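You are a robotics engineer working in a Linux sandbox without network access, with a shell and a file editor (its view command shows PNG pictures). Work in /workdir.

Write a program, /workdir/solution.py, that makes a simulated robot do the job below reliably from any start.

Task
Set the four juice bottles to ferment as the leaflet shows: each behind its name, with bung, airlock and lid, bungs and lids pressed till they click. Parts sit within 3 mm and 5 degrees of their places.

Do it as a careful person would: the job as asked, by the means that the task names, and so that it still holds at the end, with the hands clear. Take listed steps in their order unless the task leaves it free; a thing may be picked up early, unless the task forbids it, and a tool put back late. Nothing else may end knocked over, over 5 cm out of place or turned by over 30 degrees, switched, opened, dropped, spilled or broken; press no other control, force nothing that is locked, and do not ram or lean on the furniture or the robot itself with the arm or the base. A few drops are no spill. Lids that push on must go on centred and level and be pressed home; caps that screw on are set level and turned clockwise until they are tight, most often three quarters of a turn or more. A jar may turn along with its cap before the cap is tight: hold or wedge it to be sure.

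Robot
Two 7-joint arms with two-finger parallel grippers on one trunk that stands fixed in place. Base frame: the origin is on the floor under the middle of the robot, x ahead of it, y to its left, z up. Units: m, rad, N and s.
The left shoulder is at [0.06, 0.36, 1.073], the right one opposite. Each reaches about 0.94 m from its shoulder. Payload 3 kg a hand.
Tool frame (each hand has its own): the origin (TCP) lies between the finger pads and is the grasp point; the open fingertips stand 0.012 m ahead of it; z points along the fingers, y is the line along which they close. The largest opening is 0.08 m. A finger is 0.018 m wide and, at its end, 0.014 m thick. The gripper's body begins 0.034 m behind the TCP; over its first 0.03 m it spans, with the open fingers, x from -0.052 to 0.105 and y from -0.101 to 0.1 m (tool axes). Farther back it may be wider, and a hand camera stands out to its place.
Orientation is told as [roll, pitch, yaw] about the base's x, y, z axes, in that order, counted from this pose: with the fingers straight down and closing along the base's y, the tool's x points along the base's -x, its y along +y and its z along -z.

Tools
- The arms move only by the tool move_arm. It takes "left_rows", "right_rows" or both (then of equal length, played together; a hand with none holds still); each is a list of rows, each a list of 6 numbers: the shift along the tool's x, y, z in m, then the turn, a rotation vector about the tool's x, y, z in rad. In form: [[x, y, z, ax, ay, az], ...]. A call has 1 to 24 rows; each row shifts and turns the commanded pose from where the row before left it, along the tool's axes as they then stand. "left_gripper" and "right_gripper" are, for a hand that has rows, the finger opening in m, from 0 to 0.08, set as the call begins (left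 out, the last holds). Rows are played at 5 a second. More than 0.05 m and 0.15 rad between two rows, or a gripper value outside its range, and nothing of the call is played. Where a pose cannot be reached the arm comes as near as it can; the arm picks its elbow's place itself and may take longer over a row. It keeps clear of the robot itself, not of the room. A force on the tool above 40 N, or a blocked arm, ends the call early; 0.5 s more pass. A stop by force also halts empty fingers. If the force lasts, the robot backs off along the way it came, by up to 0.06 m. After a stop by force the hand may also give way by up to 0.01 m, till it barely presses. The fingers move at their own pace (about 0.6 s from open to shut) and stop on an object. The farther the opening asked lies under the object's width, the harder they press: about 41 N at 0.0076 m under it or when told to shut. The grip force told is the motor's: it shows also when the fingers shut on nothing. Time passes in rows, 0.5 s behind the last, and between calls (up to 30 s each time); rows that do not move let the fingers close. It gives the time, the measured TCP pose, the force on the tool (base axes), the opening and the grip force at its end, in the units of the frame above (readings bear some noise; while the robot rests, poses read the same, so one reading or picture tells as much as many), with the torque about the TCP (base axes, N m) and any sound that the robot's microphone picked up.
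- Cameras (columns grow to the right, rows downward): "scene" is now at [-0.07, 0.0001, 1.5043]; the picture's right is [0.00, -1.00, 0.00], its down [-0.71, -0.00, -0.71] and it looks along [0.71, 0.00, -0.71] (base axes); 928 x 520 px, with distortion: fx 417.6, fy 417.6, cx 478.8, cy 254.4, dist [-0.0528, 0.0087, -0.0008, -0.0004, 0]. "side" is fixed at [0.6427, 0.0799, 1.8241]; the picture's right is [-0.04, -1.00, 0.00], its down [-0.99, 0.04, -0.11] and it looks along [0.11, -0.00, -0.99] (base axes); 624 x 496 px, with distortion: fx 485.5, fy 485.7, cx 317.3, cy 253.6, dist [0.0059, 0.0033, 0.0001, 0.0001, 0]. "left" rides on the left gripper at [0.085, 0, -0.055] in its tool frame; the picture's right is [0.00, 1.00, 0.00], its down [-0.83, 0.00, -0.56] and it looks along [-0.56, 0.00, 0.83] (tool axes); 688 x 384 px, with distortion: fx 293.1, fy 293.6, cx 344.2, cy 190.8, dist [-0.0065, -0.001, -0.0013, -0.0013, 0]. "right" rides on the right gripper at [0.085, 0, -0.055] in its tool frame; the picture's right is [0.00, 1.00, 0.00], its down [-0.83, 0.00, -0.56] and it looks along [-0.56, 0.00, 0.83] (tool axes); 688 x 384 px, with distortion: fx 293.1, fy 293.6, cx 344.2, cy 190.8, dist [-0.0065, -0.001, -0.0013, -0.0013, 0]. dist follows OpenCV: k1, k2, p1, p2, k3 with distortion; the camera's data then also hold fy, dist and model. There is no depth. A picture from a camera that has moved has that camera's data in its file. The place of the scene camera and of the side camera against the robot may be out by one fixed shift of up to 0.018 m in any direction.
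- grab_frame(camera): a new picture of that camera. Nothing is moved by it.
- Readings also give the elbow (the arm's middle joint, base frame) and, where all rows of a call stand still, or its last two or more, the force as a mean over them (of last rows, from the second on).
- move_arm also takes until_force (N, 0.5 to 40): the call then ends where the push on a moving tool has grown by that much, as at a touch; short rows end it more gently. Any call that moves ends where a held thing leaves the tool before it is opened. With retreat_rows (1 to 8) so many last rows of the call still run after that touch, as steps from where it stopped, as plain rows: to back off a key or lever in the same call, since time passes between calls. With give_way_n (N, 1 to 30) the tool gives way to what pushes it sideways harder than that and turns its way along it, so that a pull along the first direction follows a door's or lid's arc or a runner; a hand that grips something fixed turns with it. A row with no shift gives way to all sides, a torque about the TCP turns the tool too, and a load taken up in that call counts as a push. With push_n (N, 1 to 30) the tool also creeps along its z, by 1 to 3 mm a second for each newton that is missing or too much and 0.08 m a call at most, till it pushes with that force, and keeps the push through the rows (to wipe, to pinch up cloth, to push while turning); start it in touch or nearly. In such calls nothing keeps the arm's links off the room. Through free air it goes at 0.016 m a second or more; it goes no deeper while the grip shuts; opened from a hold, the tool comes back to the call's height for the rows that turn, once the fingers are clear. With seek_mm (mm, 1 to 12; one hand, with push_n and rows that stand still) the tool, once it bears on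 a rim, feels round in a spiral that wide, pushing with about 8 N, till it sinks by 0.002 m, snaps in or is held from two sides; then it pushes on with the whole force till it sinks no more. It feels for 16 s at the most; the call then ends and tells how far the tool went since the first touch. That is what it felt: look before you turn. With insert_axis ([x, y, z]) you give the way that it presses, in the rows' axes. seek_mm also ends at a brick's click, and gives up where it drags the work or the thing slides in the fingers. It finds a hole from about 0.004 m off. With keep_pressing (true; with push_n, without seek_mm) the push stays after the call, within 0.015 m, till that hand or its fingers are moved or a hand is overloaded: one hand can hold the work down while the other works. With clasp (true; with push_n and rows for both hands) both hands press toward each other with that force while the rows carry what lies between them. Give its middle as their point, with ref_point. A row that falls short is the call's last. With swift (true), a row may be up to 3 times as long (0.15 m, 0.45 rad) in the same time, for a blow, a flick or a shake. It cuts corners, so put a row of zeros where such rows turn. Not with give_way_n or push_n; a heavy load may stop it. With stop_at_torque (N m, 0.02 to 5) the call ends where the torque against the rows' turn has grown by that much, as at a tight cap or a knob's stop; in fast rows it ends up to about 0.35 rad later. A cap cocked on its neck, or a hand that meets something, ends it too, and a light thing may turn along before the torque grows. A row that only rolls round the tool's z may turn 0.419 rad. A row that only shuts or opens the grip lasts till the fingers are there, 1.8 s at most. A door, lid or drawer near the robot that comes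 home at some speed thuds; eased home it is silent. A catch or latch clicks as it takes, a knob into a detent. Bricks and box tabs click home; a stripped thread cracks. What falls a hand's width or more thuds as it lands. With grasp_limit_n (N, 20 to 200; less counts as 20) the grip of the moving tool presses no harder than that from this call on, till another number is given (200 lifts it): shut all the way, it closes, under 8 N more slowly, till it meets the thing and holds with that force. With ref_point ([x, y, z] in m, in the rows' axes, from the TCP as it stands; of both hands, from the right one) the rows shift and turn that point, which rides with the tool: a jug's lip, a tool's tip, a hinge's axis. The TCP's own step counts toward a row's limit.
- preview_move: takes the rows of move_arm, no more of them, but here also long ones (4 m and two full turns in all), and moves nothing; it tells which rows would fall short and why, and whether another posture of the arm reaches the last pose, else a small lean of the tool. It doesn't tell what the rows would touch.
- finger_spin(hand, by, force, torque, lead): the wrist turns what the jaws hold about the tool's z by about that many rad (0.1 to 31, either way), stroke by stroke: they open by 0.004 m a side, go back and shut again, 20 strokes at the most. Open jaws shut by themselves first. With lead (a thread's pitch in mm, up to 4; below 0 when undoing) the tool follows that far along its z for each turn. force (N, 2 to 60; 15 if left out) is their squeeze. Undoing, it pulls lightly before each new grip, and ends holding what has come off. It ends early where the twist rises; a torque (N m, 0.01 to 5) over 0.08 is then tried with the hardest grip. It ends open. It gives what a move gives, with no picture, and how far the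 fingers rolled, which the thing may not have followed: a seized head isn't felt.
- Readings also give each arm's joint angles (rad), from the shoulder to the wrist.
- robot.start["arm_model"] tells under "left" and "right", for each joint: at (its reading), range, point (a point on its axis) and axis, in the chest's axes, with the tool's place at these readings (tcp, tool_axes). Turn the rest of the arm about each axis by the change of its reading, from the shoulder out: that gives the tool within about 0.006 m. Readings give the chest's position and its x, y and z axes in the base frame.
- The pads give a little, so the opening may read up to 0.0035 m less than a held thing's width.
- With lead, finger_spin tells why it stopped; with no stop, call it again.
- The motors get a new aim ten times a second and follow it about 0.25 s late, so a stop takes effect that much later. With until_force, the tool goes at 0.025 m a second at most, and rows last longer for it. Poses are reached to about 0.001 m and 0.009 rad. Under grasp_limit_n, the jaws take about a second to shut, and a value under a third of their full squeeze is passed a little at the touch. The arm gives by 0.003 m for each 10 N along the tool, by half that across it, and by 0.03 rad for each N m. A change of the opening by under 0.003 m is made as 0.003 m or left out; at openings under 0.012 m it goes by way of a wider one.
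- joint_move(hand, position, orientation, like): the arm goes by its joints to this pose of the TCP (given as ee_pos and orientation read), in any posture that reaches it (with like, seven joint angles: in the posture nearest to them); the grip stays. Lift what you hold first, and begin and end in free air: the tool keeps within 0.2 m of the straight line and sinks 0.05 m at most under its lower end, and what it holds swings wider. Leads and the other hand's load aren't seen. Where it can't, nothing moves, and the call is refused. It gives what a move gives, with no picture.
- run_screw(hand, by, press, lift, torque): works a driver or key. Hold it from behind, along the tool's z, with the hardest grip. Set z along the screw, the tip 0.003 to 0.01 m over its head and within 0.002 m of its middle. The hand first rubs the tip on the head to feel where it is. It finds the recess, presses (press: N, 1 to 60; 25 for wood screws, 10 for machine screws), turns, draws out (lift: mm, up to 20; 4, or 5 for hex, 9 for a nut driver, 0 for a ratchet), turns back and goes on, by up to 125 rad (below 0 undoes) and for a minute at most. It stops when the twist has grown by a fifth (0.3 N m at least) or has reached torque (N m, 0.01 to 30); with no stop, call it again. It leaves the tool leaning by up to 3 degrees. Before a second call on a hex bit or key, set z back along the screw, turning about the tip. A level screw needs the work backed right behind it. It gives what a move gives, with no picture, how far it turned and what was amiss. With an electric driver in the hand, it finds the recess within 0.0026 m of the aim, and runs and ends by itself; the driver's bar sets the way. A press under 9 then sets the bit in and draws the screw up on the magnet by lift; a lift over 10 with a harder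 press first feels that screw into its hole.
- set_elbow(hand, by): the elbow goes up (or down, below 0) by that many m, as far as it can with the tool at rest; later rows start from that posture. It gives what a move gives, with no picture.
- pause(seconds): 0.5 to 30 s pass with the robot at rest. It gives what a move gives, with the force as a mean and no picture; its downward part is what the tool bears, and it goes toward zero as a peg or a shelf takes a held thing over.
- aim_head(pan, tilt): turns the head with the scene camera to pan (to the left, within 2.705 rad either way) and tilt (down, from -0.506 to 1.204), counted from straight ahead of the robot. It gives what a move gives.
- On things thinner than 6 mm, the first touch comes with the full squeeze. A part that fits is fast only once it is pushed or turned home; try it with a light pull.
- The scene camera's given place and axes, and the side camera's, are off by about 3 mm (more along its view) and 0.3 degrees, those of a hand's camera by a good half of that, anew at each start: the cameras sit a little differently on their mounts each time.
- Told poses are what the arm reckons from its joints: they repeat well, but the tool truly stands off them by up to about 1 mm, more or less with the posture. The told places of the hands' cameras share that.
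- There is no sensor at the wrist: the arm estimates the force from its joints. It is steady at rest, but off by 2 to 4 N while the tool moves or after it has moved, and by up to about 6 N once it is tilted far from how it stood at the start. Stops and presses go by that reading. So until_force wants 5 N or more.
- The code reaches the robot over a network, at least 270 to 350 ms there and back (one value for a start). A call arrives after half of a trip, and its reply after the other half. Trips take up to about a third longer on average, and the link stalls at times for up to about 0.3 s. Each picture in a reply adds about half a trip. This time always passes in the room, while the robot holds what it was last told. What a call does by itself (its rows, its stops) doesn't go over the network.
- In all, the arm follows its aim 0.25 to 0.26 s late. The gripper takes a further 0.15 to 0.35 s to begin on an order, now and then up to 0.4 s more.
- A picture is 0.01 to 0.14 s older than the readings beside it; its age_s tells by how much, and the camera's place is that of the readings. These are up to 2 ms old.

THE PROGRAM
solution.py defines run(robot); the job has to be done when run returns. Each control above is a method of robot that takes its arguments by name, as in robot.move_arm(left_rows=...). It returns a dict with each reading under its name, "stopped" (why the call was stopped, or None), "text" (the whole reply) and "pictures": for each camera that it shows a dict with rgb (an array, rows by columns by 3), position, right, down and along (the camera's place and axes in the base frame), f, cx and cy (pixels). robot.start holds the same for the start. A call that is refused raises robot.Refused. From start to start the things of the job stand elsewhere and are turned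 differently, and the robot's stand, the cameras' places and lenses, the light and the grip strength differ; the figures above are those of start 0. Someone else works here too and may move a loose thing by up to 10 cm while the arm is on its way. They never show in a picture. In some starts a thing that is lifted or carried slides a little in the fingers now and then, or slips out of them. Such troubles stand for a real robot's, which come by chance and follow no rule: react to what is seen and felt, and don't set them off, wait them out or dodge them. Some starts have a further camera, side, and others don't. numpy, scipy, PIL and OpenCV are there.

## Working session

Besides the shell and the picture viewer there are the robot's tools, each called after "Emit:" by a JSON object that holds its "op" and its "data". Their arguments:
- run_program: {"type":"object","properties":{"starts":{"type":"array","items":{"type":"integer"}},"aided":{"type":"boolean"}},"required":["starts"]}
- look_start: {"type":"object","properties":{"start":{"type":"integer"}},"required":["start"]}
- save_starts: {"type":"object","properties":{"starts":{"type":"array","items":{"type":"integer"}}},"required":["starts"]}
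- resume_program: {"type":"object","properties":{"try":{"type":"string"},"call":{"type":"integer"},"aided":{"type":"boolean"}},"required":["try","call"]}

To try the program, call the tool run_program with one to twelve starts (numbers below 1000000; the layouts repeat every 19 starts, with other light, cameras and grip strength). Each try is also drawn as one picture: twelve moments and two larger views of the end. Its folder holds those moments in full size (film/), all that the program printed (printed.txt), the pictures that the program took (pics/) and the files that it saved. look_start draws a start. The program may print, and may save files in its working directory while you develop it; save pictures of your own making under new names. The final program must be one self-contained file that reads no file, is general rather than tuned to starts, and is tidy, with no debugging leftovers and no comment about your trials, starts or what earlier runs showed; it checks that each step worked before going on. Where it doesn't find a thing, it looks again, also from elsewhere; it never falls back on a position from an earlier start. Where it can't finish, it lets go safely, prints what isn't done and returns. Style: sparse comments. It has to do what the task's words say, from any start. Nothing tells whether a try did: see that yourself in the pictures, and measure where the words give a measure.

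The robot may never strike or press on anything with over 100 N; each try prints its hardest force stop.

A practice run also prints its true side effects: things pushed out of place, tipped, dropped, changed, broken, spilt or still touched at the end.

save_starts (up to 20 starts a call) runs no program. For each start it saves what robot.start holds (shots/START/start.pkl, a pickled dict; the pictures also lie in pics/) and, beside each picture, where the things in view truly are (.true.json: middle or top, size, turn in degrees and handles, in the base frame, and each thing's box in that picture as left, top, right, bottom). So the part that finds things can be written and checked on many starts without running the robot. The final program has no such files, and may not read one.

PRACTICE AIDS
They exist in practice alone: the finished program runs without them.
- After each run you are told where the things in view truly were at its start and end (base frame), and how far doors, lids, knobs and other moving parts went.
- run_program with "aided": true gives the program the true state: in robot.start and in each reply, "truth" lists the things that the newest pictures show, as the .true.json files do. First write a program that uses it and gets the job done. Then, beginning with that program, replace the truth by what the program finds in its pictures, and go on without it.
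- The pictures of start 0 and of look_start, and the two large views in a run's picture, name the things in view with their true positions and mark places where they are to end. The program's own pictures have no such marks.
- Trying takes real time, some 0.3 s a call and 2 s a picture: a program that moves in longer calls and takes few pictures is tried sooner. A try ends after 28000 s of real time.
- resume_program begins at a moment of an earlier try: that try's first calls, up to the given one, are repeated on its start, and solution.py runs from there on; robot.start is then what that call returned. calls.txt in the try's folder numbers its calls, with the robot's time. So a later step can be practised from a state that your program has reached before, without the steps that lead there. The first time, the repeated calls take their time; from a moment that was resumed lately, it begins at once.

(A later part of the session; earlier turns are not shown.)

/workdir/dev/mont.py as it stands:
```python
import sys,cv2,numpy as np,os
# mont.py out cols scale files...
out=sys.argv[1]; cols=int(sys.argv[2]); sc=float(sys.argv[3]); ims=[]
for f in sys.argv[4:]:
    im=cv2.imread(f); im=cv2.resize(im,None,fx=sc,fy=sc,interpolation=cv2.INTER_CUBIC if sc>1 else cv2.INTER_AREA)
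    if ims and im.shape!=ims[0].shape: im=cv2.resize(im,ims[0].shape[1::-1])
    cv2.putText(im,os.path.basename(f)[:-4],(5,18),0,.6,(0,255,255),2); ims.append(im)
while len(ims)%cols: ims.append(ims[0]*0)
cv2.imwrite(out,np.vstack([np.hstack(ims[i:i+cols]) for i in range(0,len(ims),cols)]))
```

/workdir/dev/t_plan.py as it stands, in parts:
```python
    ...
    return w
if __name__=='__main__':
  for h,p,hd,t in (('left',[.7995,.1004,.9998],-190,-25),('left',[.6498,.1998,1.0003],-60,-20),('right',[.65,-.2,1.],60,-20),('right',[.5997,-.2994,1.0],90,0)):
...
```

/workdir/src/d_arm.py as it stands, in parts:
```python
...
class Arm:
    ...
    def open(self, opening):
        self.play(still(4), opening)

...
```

```bash
cd /workdir; cat > dev/lg.py <<'E'
import pickle,sys,numpy as np,glob
np.set_printoptions(precision=4,suppress=True,linewidth=220)
d=glob.glob(f'/workdir/runs/{sys.argv[1]}*')[0]; L=pickle.load(open(d+'/log.pkl','rb')); a,b=map(int,sys.argv[2:4])
for e in L:
    if a<=e['n']<=b:
        r=e['reply']; A=e['args']
        if e['call']=='grab_frame':
            s=''
            if 'thing' in e and 'truth' in r:
                k=e['thing']['kind']; c=[t for t in r['truth'] if (k in t['name'].split()[-1])]
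                if c: t=min(c,key=lambda t:np.linalg.norm(t['centre']-e['p'])); s=(t['centre'],t['tilt'],t['yaw'])
            print(e['n'],'   pic',e.get('tag'),s); continue
        h='left' if 'left_rows' in A or A.get('hand')=='left' else 'right'
        print(e['n'],r['clock'],A,r[h+'_ee_pos'],'F',r.get(h+'_mean force') or r[h+'_ft_force'],'w',r[h+'_grip_width'],r[h+'_finger_force'],r.get('heard') or '',(r['stopped'] or '')[:70])
E
python3 dev/lg.py 009_start31 244 253; python3 dev/lg.py 009_start45 210 219;  python3 dev/lg.py 009_start87 360 370; python3 dev/lg.py 009_start31 22 36;python3 dev/lg.py 009_start57 186 192
python3 dev/mont.py dev/a.png 2 1 runs/009_start31/pics/{247,251,253}_right.png runs/009_start45/pics/{217,219}_right.png runs/009_start87/pics/{368,370}_right.png runs/009_start31/pics/031_left.png
```

```text
244    pic far ([0.856, -0.297, 0.769], 0, -90.0)
245 467.1 {'right_rows': 4} [0.8557, -0.2968, 0.8289] F [2.85, -0.52, -0.25] w 0.0442 0.0  
246    pic near ([0.856, -0.297, 0.769], 0, -90.0)
247 468.6 {'right_rows': 1} [0.8556, -0.2968, 0.829] F [2.5, -0.5, 0.0] w 0.0442 0.0  
248 471.7 {'right_rows': 12, 'until_force': 7} [0.856, -0.2973, 0.7867] F [2.3, -0.3, -0.5] w 0.0442 0.1  
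249 474.7 {'right_rows': 8, 'grasp_limit_n': 25, 'right_gripper': 0.0} [0.856, -0.2972, 0.7869] F [2.33, -0.35, -0.42] w 0.0292 23.1  
250 476.5 {'right_rows': 5} [0.8561, -0.2965, 0.8365] F [1.63, 0.07, -0.83] w 0.0282 19.7  
251    pic lifted ([0.856, -0.297, 0.786], 1, -91.0)
252 480.6 {'right_rows': 16} [0.7876, 0.0534, 0.9878] F [2.2, 0.8, 0.0] w 0.0058 0.0 thud stopped in row 14 (right hand): the held thing left the tool; the comm
253    pic trouble 
210    pic far ([0.702, -0.384, 0.769], 0, -95.0)
211 424.3 {'right_rows': 4} [0.704, -0.3842, 0.8292] F [-1.19, -2.54, -1.19] w 0.0442 0.1  
212    pic near ([0.702, -0.384, 0.769], 0, -95.0)
213 426.6 {'right_rows': 1} [0.702, -0.384, 0.8294] F [-1.2, -2.6, -0.8] w 0.0442 0.1  
214 429.9 {'right_rows': 12, 'until_force': 7} [0.7016, -0.3839, 0.7867] F [-0.5, -1.0, 0.7] w 0.0442 0.1  
215 433.1 {'right_rows': 8, 'grasp_limit_n': 25, 'right_gripper': 0.0} [0.7016, -0.3839, 0.7868] F [-0.45, -0.98, 0.64] w 0.0298 21.6  
216 435.0 {'right_rows': 5} [0.7019, -0.3838, 0.8365] F [-2.2, -1.82, -2.47] w 0.0298 21.8  
217    pic lifted ([0.702, -0.384, 0.818], 0, -95.0)
218 439.4 {'right_rows': 24} [0.7552, -0.1577, 0.9416] F [-1.1, -2.9, 2.6] w 0.0182 0.0 thud stopped in row 16 (right hand): the held thing left the tool; the comm
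219    pic trouble 
360 697.7 {'right_rows': 3} [0.7828, -0.2157, 0.8181] F [-1.23, -1.06, -0.14] w 0.0508 0.1  
361    pic far ([0.844, 0.153, 0.947], 0, -81.0)
362 700.0 {'right_rows': 5} [0.7963, -0.2243, 0.7629] F [-0.99, -0.11, -1.74] w 0.0508 0.1  
363    pic near ([0.844, 0.153, 0.947], 0, -81.0)
364 701.5 {'right_rows': 1} [0.7962, -0.2242, 0.763] F [-1.0, -0.5, -1.6] w 0.0508 0.1  
365 703.7 {'right_rows': 7, 'until_force': 7} [0.7958, -0.2237, 0.743] F [-0.8, 0.7, 0.4] w 0.0508 0.0  
366 706.9 {'right_rows': 8, 'grasp_limit_n': 30, 'right_gripper': 0.0} [0.7956, -0.2233, 0.743] F [-0.65, 0.33, -0.02] w 0.036 28.5  
367 708.7 {'right_rows': 5} [0.7953, -0.2238, 0.7933] F [-1.21, 0.7, -0.24] w 0.036 28.2  
368    pic lifted ([0.844, 0.153, 0.947], 0, -81.0)
369 712.4 {'right_rows': 18} [0.7052, 0.0276, 0.9344] F [-1.4, 0.8, -1.1] w 0.0069 0.1 thud stopped in row 10 (right hand): the held thing left the tool; the comm
370    pic trouble 
22    pic far ([0.736, 0.409, 0.803], 0, -59.0)
23 47.8 {'left_rows': 4} [0.7358, 0.4093, 0.9002] F [1.53, 1.01, -3.18] w 0.052 0.2  
24    pic near ([0.736, 0.409, 0.803], 0, -59.0)
25 49.2 {'left_rows': 1} [0.7355, 0.409, 0.9006] F [1.4, 1.0, -2.2] w 0.052 0.2  
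26 51.8 {'left_rows': 9, 'until_force': 7} [0.7363, 0.4088, 0.8708] F [1.7, 1.8, -1.0] w 0.052 0.1  
27 54.6 {'left_rows': 8, 'grasp_limit_n': 45, 'left_gripper': 0.0} [0.7362, 0.4087, 0.8708] F [1.29, 1.82, -0.87] w 0.0286 29.0  
28 56.4 {'left_rows': 5} [0.7364, 0.4083, 0.9203] F [1.51, 0.19, -4.82] w 0.0286 28.9  
29    pic lifted ([0.736, 0.409, 0.853], 0, -59.0)
30 61.2 {'left_rows': 17} [0.8613, 0.085, 0.9334] F [1.83, 3.6, -4.77] w 0.0286 29.2  
31    pic hover ([0.859, 0.085, 0.865], 0, -20.0)
32 63.2 {'left_rows': 4} [0.8624, 0.0846, 0.9162] F [0.76, 2.64, -5.37] w 0.0286 30.0  
33    pic over ([0.861, 0.085, 0.849], 0, -20.0)
34 64.6 {'left_rows': 1} [0.8624, 0.0846, 0.9164] F [0.4, 2.6, -4.6] w 0.0286 29.6  
35 68.4 {'left_rows': 15, 'until_force': 8} [0.8628, 0.0847, 0.8725] F [-0.6, 3.7, 2.8] w 0.0286 29.4  
36 71.2 {'left_rows': 4, 'left_gripper': 0.052} [0.8627, 0.0847, 0.8725] F [0.49, 2.8, -0.28] w 0.0517 0.0  
186 350.5 {'right_rows': 16, 'right_gripper': 0.044} [0.7437, -0.3919, 0.8139] F [2.3, 2.96, -0.09] w 0.0445 0.0  
187    pic far ([0.738, -0.338, 0.735], 90, 7.0)
188 352.5 {'right_rows': 4} [0.7396, -0.3567, 0.7731] F [1.38, 0.9, -1.19] w 0.0445 0.0  
189    pic near ([0.738, -0.338, 0.735], 90, 7.0)
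190 353.9 {'right_rows': 1} [0.7394, -0.3568, 0.773] F [0.7, 0.8, -0.5] w 0.0445 0.0  
191 356.3 {'right_rows': 10, 'until_force': 7} [0.7403, -0.3578, 0.745] F [-0.3, 1.8, -0.1] w 0.0445 0.1  stopped in row 8 (right hand): the force on the tool changed by as muc
192    pic trouble [ WARN:0@0.009] global loadsave.cpp:275 findDecoder imread_('runs/009_start31/pics/247_right.png'): can't open/read file: check file path/integrity
Traceback (most recent call last):
  File "/workdir/dev/mont.py", line 5, in <module>
    im=cv2.imread(f); im=cv2.resize(im,None,fx=sc,fy=sc,interpolation=cv2.INTER_CUBIC if sc>1 else cv2.INTER_AREA)
                         ~~~~~~~~~~^^^^^^^^^^^^^^^^^^^^^^^^^^^^^^^^^^^^^^^^^^^^^^^^^^^^^^^^^^^^^^^^^^^^^^^^^^^^^^^
cv2.error: OpenCV(4.12.0) /io/opencv/modules/imgproc/src/resize.cpp:4208: error: (-215:Assertion failed) !ssize.empty() in function 'resize'
```

```bash
cd /workdir; python3 dev/mont.py dev/a.png 2 1 runs/009_start31/pics/{246,251,253}_right.png runs/009_start45/pics/{217,219}_right.png runs/009_start87/pics/{368,370}_right.png runs/009_start57/pics/192_right.png;  python3 dev/mont.py dev/b.png 2 1 runs/009_start87/pics/{373,375,377}_left.png runs/009_start87/pics/{381,383,385}_right.png 2>&1 | tail -1; ls runs/009_start87/pics/3[78]*png; python3 dev/lg.py 009_start31 240 243
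```

```text
runs/009_start87/pics/370_right.png
runs/009_start87/pics/380_right.png
runs/009_start87/pics/383_right.png
runs/009_start87/pics/385_right.png
240 458.9 {'right_rows': 8, 'right_gripper': 0.08} [0.7201, -0.2195, 1.0493] F [0.75, 0.3, 1.3] w 0.0799 0.1  
241    pic survey 
242    pic None 
243 465.1 {'right_rows': 14, 'right_gripper': 0.044} [0.8287, -0.2744, 0.8617] F [1.72, 0.34, -0.74] w 0.0442 0.0  [ WARN:0@0.007] global loadsave.cpp:275 findDecoder imread_('runs/009_start31/pics/246_right.png'): can't open/read file: check file path/integrity
Traceback (most recent call last):
  File "/workdir/dev/mont.py", line 5, in <module>
    im=cv2.imread(f); im=cv2.resize(im,None,fx=sc,fy=sc,interpolation=cv2.INTER_CUBIC if sc>1 else cv2.INTER_AREA)
                         ~~~~~~~~~~^^^^^^^^^^^^^^^^^^^^^^^^^^^^^^^^^^^^^^^^^^^^^^^^^^^^^^^^^^^^^^^^^^^^^^^^^^^^^^^
cv2.error: OpenCV(4.12.0) /io/opencv/modules/imgproc/src/resize.cpp:4208: error: (-215:Assertion failed) !ssize.empty() in function 'resize'
```

View /workdir/dev/a.png

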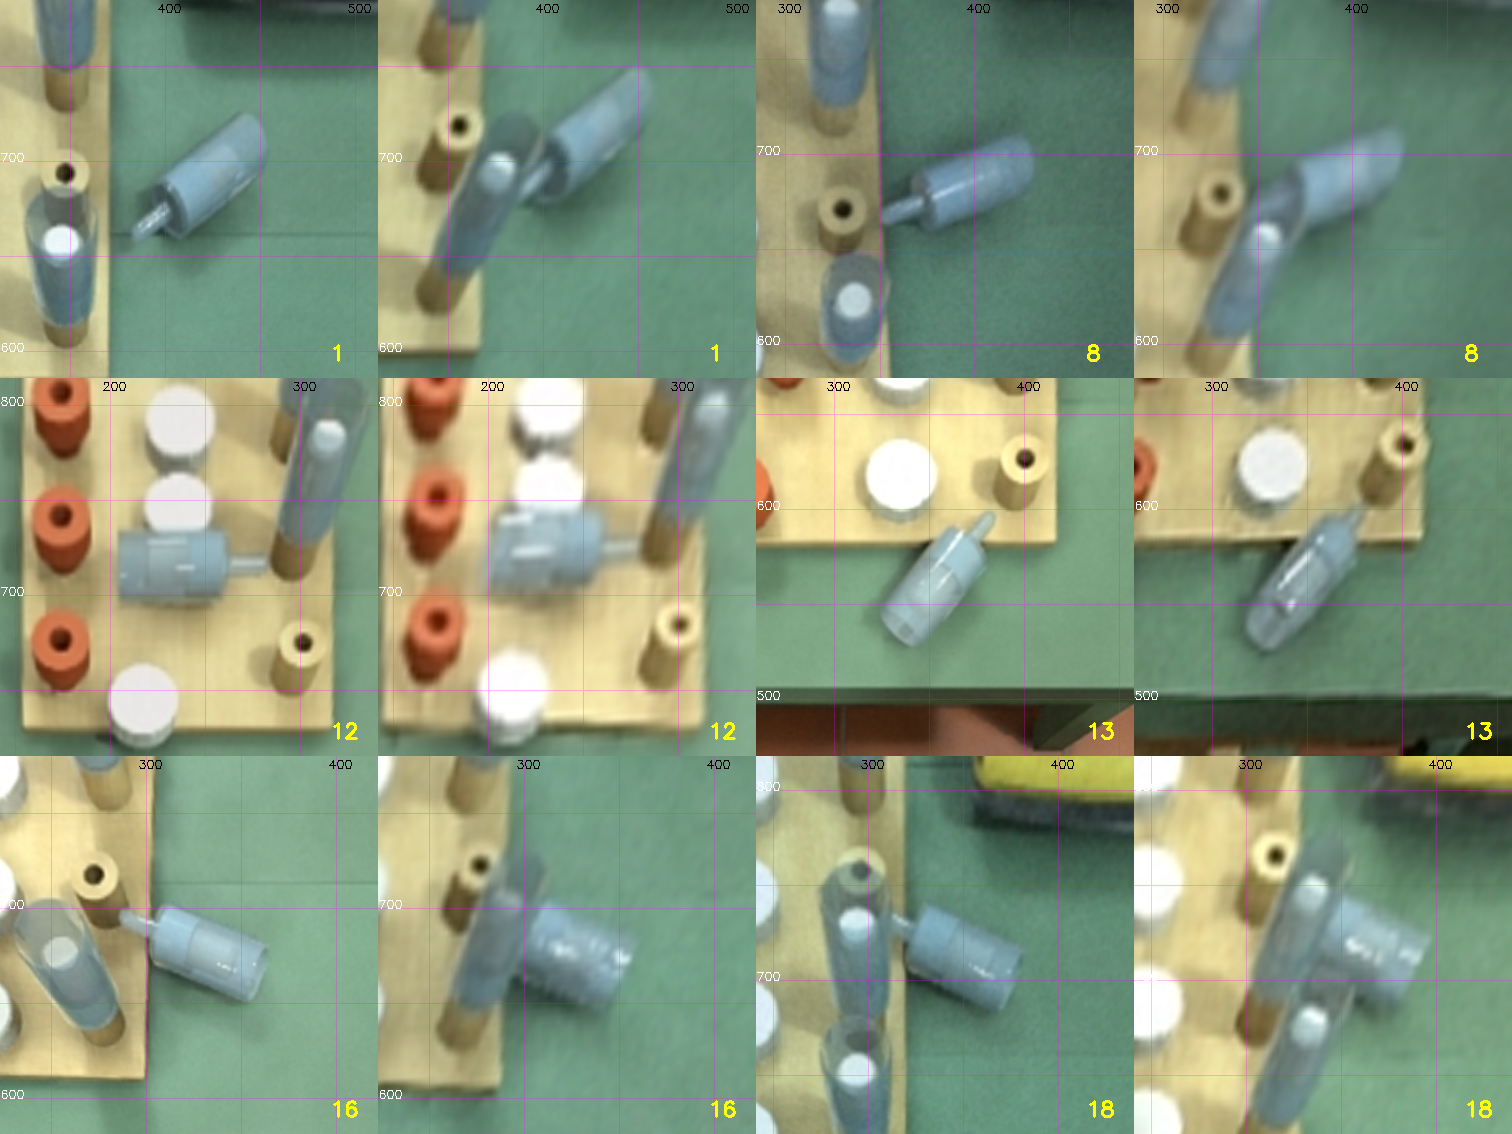

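```bash
cd /workdir; for d in runs/008* runs/009*; do echo $d $(ls $d/pics/*.png | wc -l) $(du -sh $d | cut -f1); done; ls runs/009_start31/pics/*.png | xargs -n1 basename | tr '\n' ' '; ls runs/009_start31/ runs/009_start31/film; tail -3 runs/009_start31/calls.txt
```

```text
runs/008_start13 123 50M
runs/009_start31 123 54M
runs/009_start45 108 47M
runs/009_start57 125 53M
runs/009_start87 170 71M
000_left.png 000_right.png 000_scene.png 000_side.png 004_left.png 006_left.png 009_left.png 013_right.png 015_right.png 018_right.png 019_scene.png 021_right.png 026_left.png 029_left.png 031_left.png 037_left.png 040_left.png 042_left.png 048_left.png 051_left.png 054_left.png 060_left.png 063_left.png 065_left.png 071_left.png 074_left.png 076_left.png 082_left.png 085_left.png 087_left.png 093_left.png 096_left.png 098_left.png 104_left.png 106_left.png 109_left.png 115_left.png 117_left.png 120_left.png 125_left.png 128_left.png 130_left.png 139_left.png 145_right.png 148_right.png 153_right.png 156_right.png 158_right.png 168_right.png 170_right.png 173_right.png 178_right.png 181_right.png 183_right.png 193_right.png 196_right.png 198_right.png 204_right.png 207_right.png 209_right.png 219_right.png 222_right.png 224_right.png 229_right.png 231_right.png 233_right.png 239_right.png 242_left.png 245_left.png 250_left.png 252_left.png 254_left.png 260_left.png 263_right.png 264_right.png 270_left.png 272_left.png 274_left.png 277_right.png 279_right.png 282_right.png 283_scene.png 285_right.png 287_right.png 292_right.png 294_right.png 300_left.png 302_left.png 304_left.png 307_right.png 310_right.png 312_right.png 313_scene.png 315_right.png 317_right.png 322_right.png 324_right.png 326_right.png 332_right.png 334_right.png 336_right.png 341_right.png 345_right.png 347_right.png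 352_right.png 358_left.png 360_left.png 365_left.png 367_left.png 369_left.png 377_left.png 382_right.png 384_right.png 389_right.png 392_right.png 394_right.png 403_right.png 406_right.png 408_right.png 413_right.png 415_right.png 417_right.png 426_right.png runs/009_start31/:
calls.txt
film
film.png
log.pkl
pics
printed.txt
solution.py

runs/009_start31/film:
00_0s.png
01_31s.png
02_61s.png
03_101s.png
04_148s.png
05_188s.png
06_265s.png
07_330s.png
08_459s.png
09_574s.png
10_642s.png
11_726s.png
376 720.4 s move_arm
377 720.7 s grab_frame
378 725.9 s move_arm
```

```bash
cd /workdir; cat > dev/data.py <<'E'
import pickle,glob,os,json,cv2,numpy as np
def load(run):
    d=glob.glob(f'/workdir/runs/{run}*')[0]; L=pickle.load(open(d+'/log.pkl','rb'))
    F=sorted((f for f in glob.glob(d+'/pics/*.png') if not os.path.basename(f).startswith('000')),key=lambda f:int(os.path.basename(f).split('_')[0]))
    G=[e for e in L if e['call']=='grab_frame']
    assert len(F)==len(G),(len(F),len(G))
    for e,f in zip(G,F):
        assert f.endswith(e['args']['camera']+'.png'); e['file']=f; e['run']=os.path.basename(d)
    return L,G
def picture(e):
    j=json.load(open(e['file'][:-4]+'.json')); j['rgb']=cv2.imread(e['file'])[...,::-1].copy(); return j
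def montage(ims,out,cols=2,sc=1):
    ims=[cv2.resize(i,None,fx=sc,fy=sc,interpolation=cv2.INTER_CUBIC if sc>1 else cv2.INTER_AREA) if sc!=1 else i for i in ims]
    ims=[i if i.shape==ims[0].shape else cv2.resize(i,ims[0].shape[1::-1]) for i in ims]
    while len(ims)%cols: ims.append(ims[0]*0)
    cv2.imwrite(out,np.vstack([np.hstack(ims[i:i+cols]) for i in range(0,len(ims),cols)]))
def lab(im,t,y=16):
    im=np.ascontiguousarray(im); cv2.putText(im,t,(4,y),0,.5,(0,0,0),3); cv2.putText(im,t,(4,y),0,.5,(0,255,255),1); return im
if __name__=='__main__':
    import sys
    out,cols,sc=sys.argv[1],int(sys.argv[2]),float(sys.argv[3]); ims=[]
    for a in sys.argv[4:]:
        run,ns=a.split(':'); G=load(run)[1]
        for n in ns.split(','):
            for e in G:
                if (str(e['n'])==n) or e.get('tag')==n or ('-' in n and int(n.split('-')[0])<=e['n']<=int(n.split('-')[1])):
                    ims.append(lab(cv2.imread(e['file']),'%s %d %s'%(e['run'],e['n'],e.get('tag'))))
    montage(ims,out,cols,sc)
E
python3 dev/data.py dev/a.png 2 1 009_start31:246,251,253 009_start45:217,219 009_start87:368,370 009_start57:192; python3 dev/data.py dev/b.png 2 1 009_start87:371-387 009_start45:230-236
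```

```text
(no output)
```

View /workdir/dev/a.png

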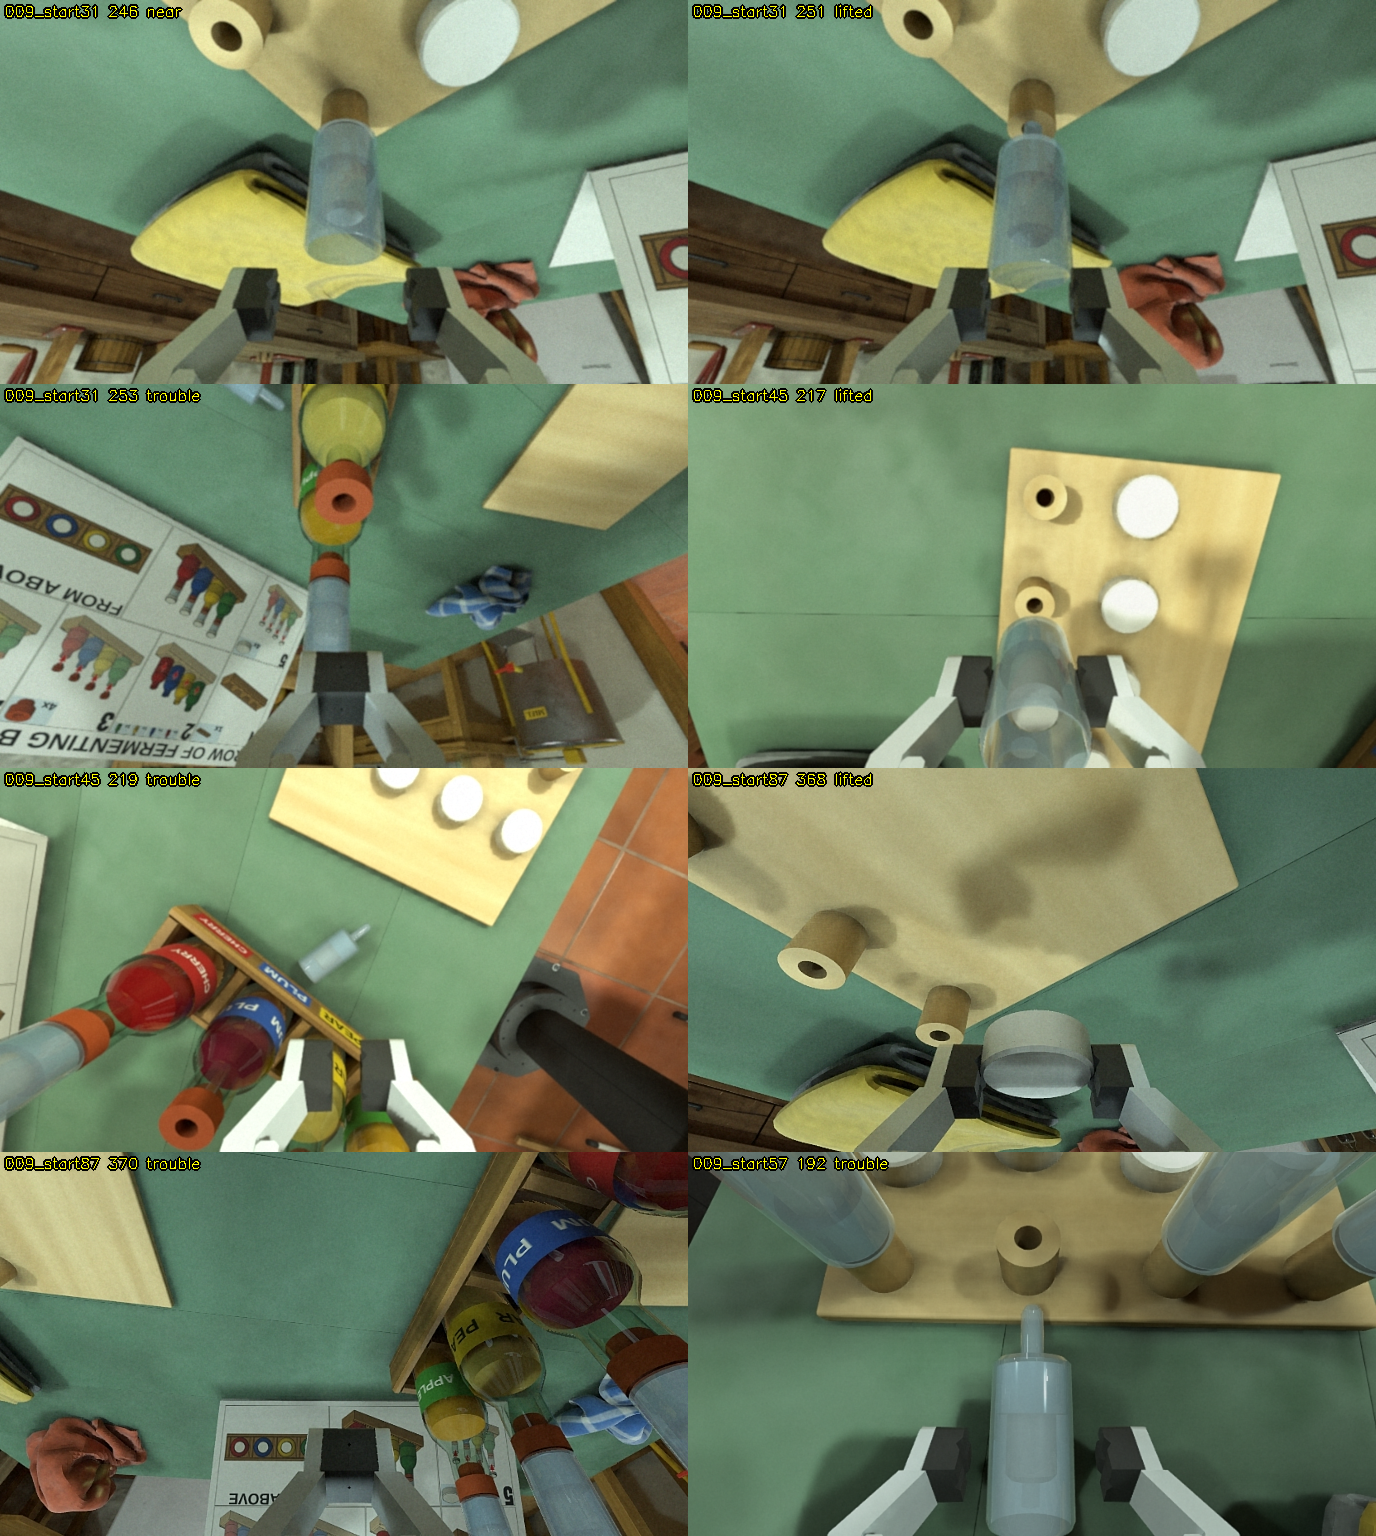

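View /workdir/dev/b.png

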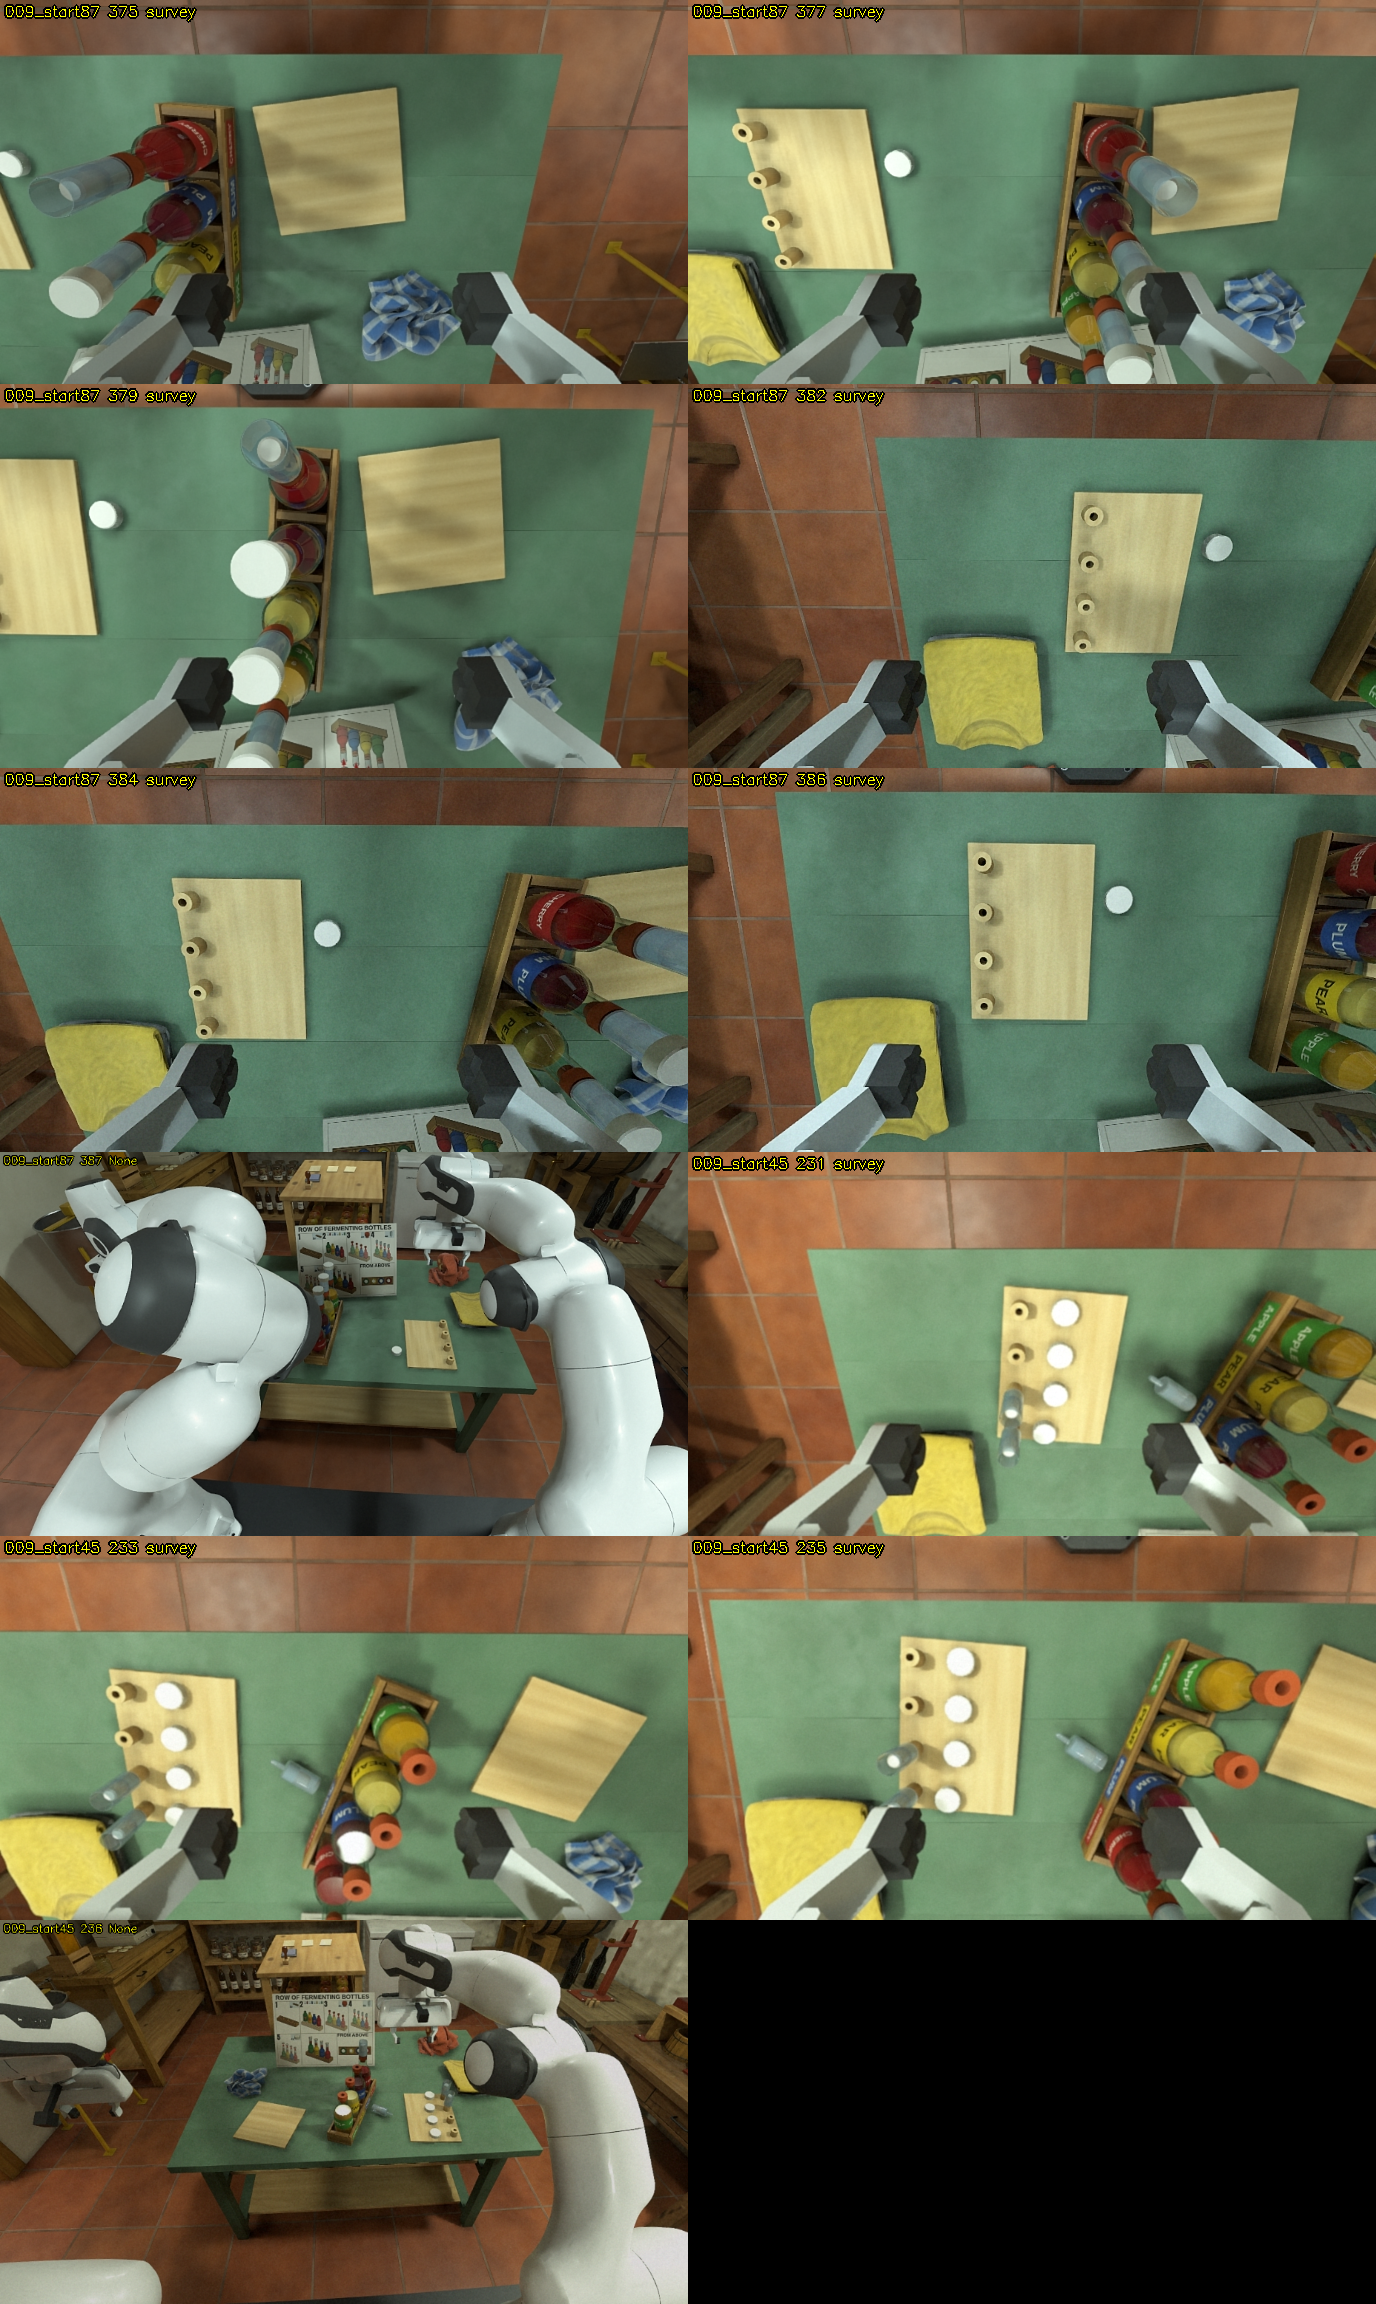

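```bash
cd /workdir; cat > /tmp/r.py <<'E'
import sys; sys.path.insert(0,'/workdir/dev')
from data import *
ims=[]
for run in ('008_start13','009_start31','009_start45','009_start57'):
    G=[e for e in load(run)[1] if e.get('tag')=='survey']
    for e in (G[1],G[4]):
        im=cv2.imread(e['file'])[255:355]
        ims.append(lab(cv2.resize(np.hstack([im[:,160:245],im[:,445:530]]),None,fx=4.5,fy=4.5,interpolation=cv2.INTER_CUBIC),run+e['hand']))
montage(ims,'/workdir/dev/a.png',2)
E
python3 /tmp/r.py
```

```text
(no output)
```

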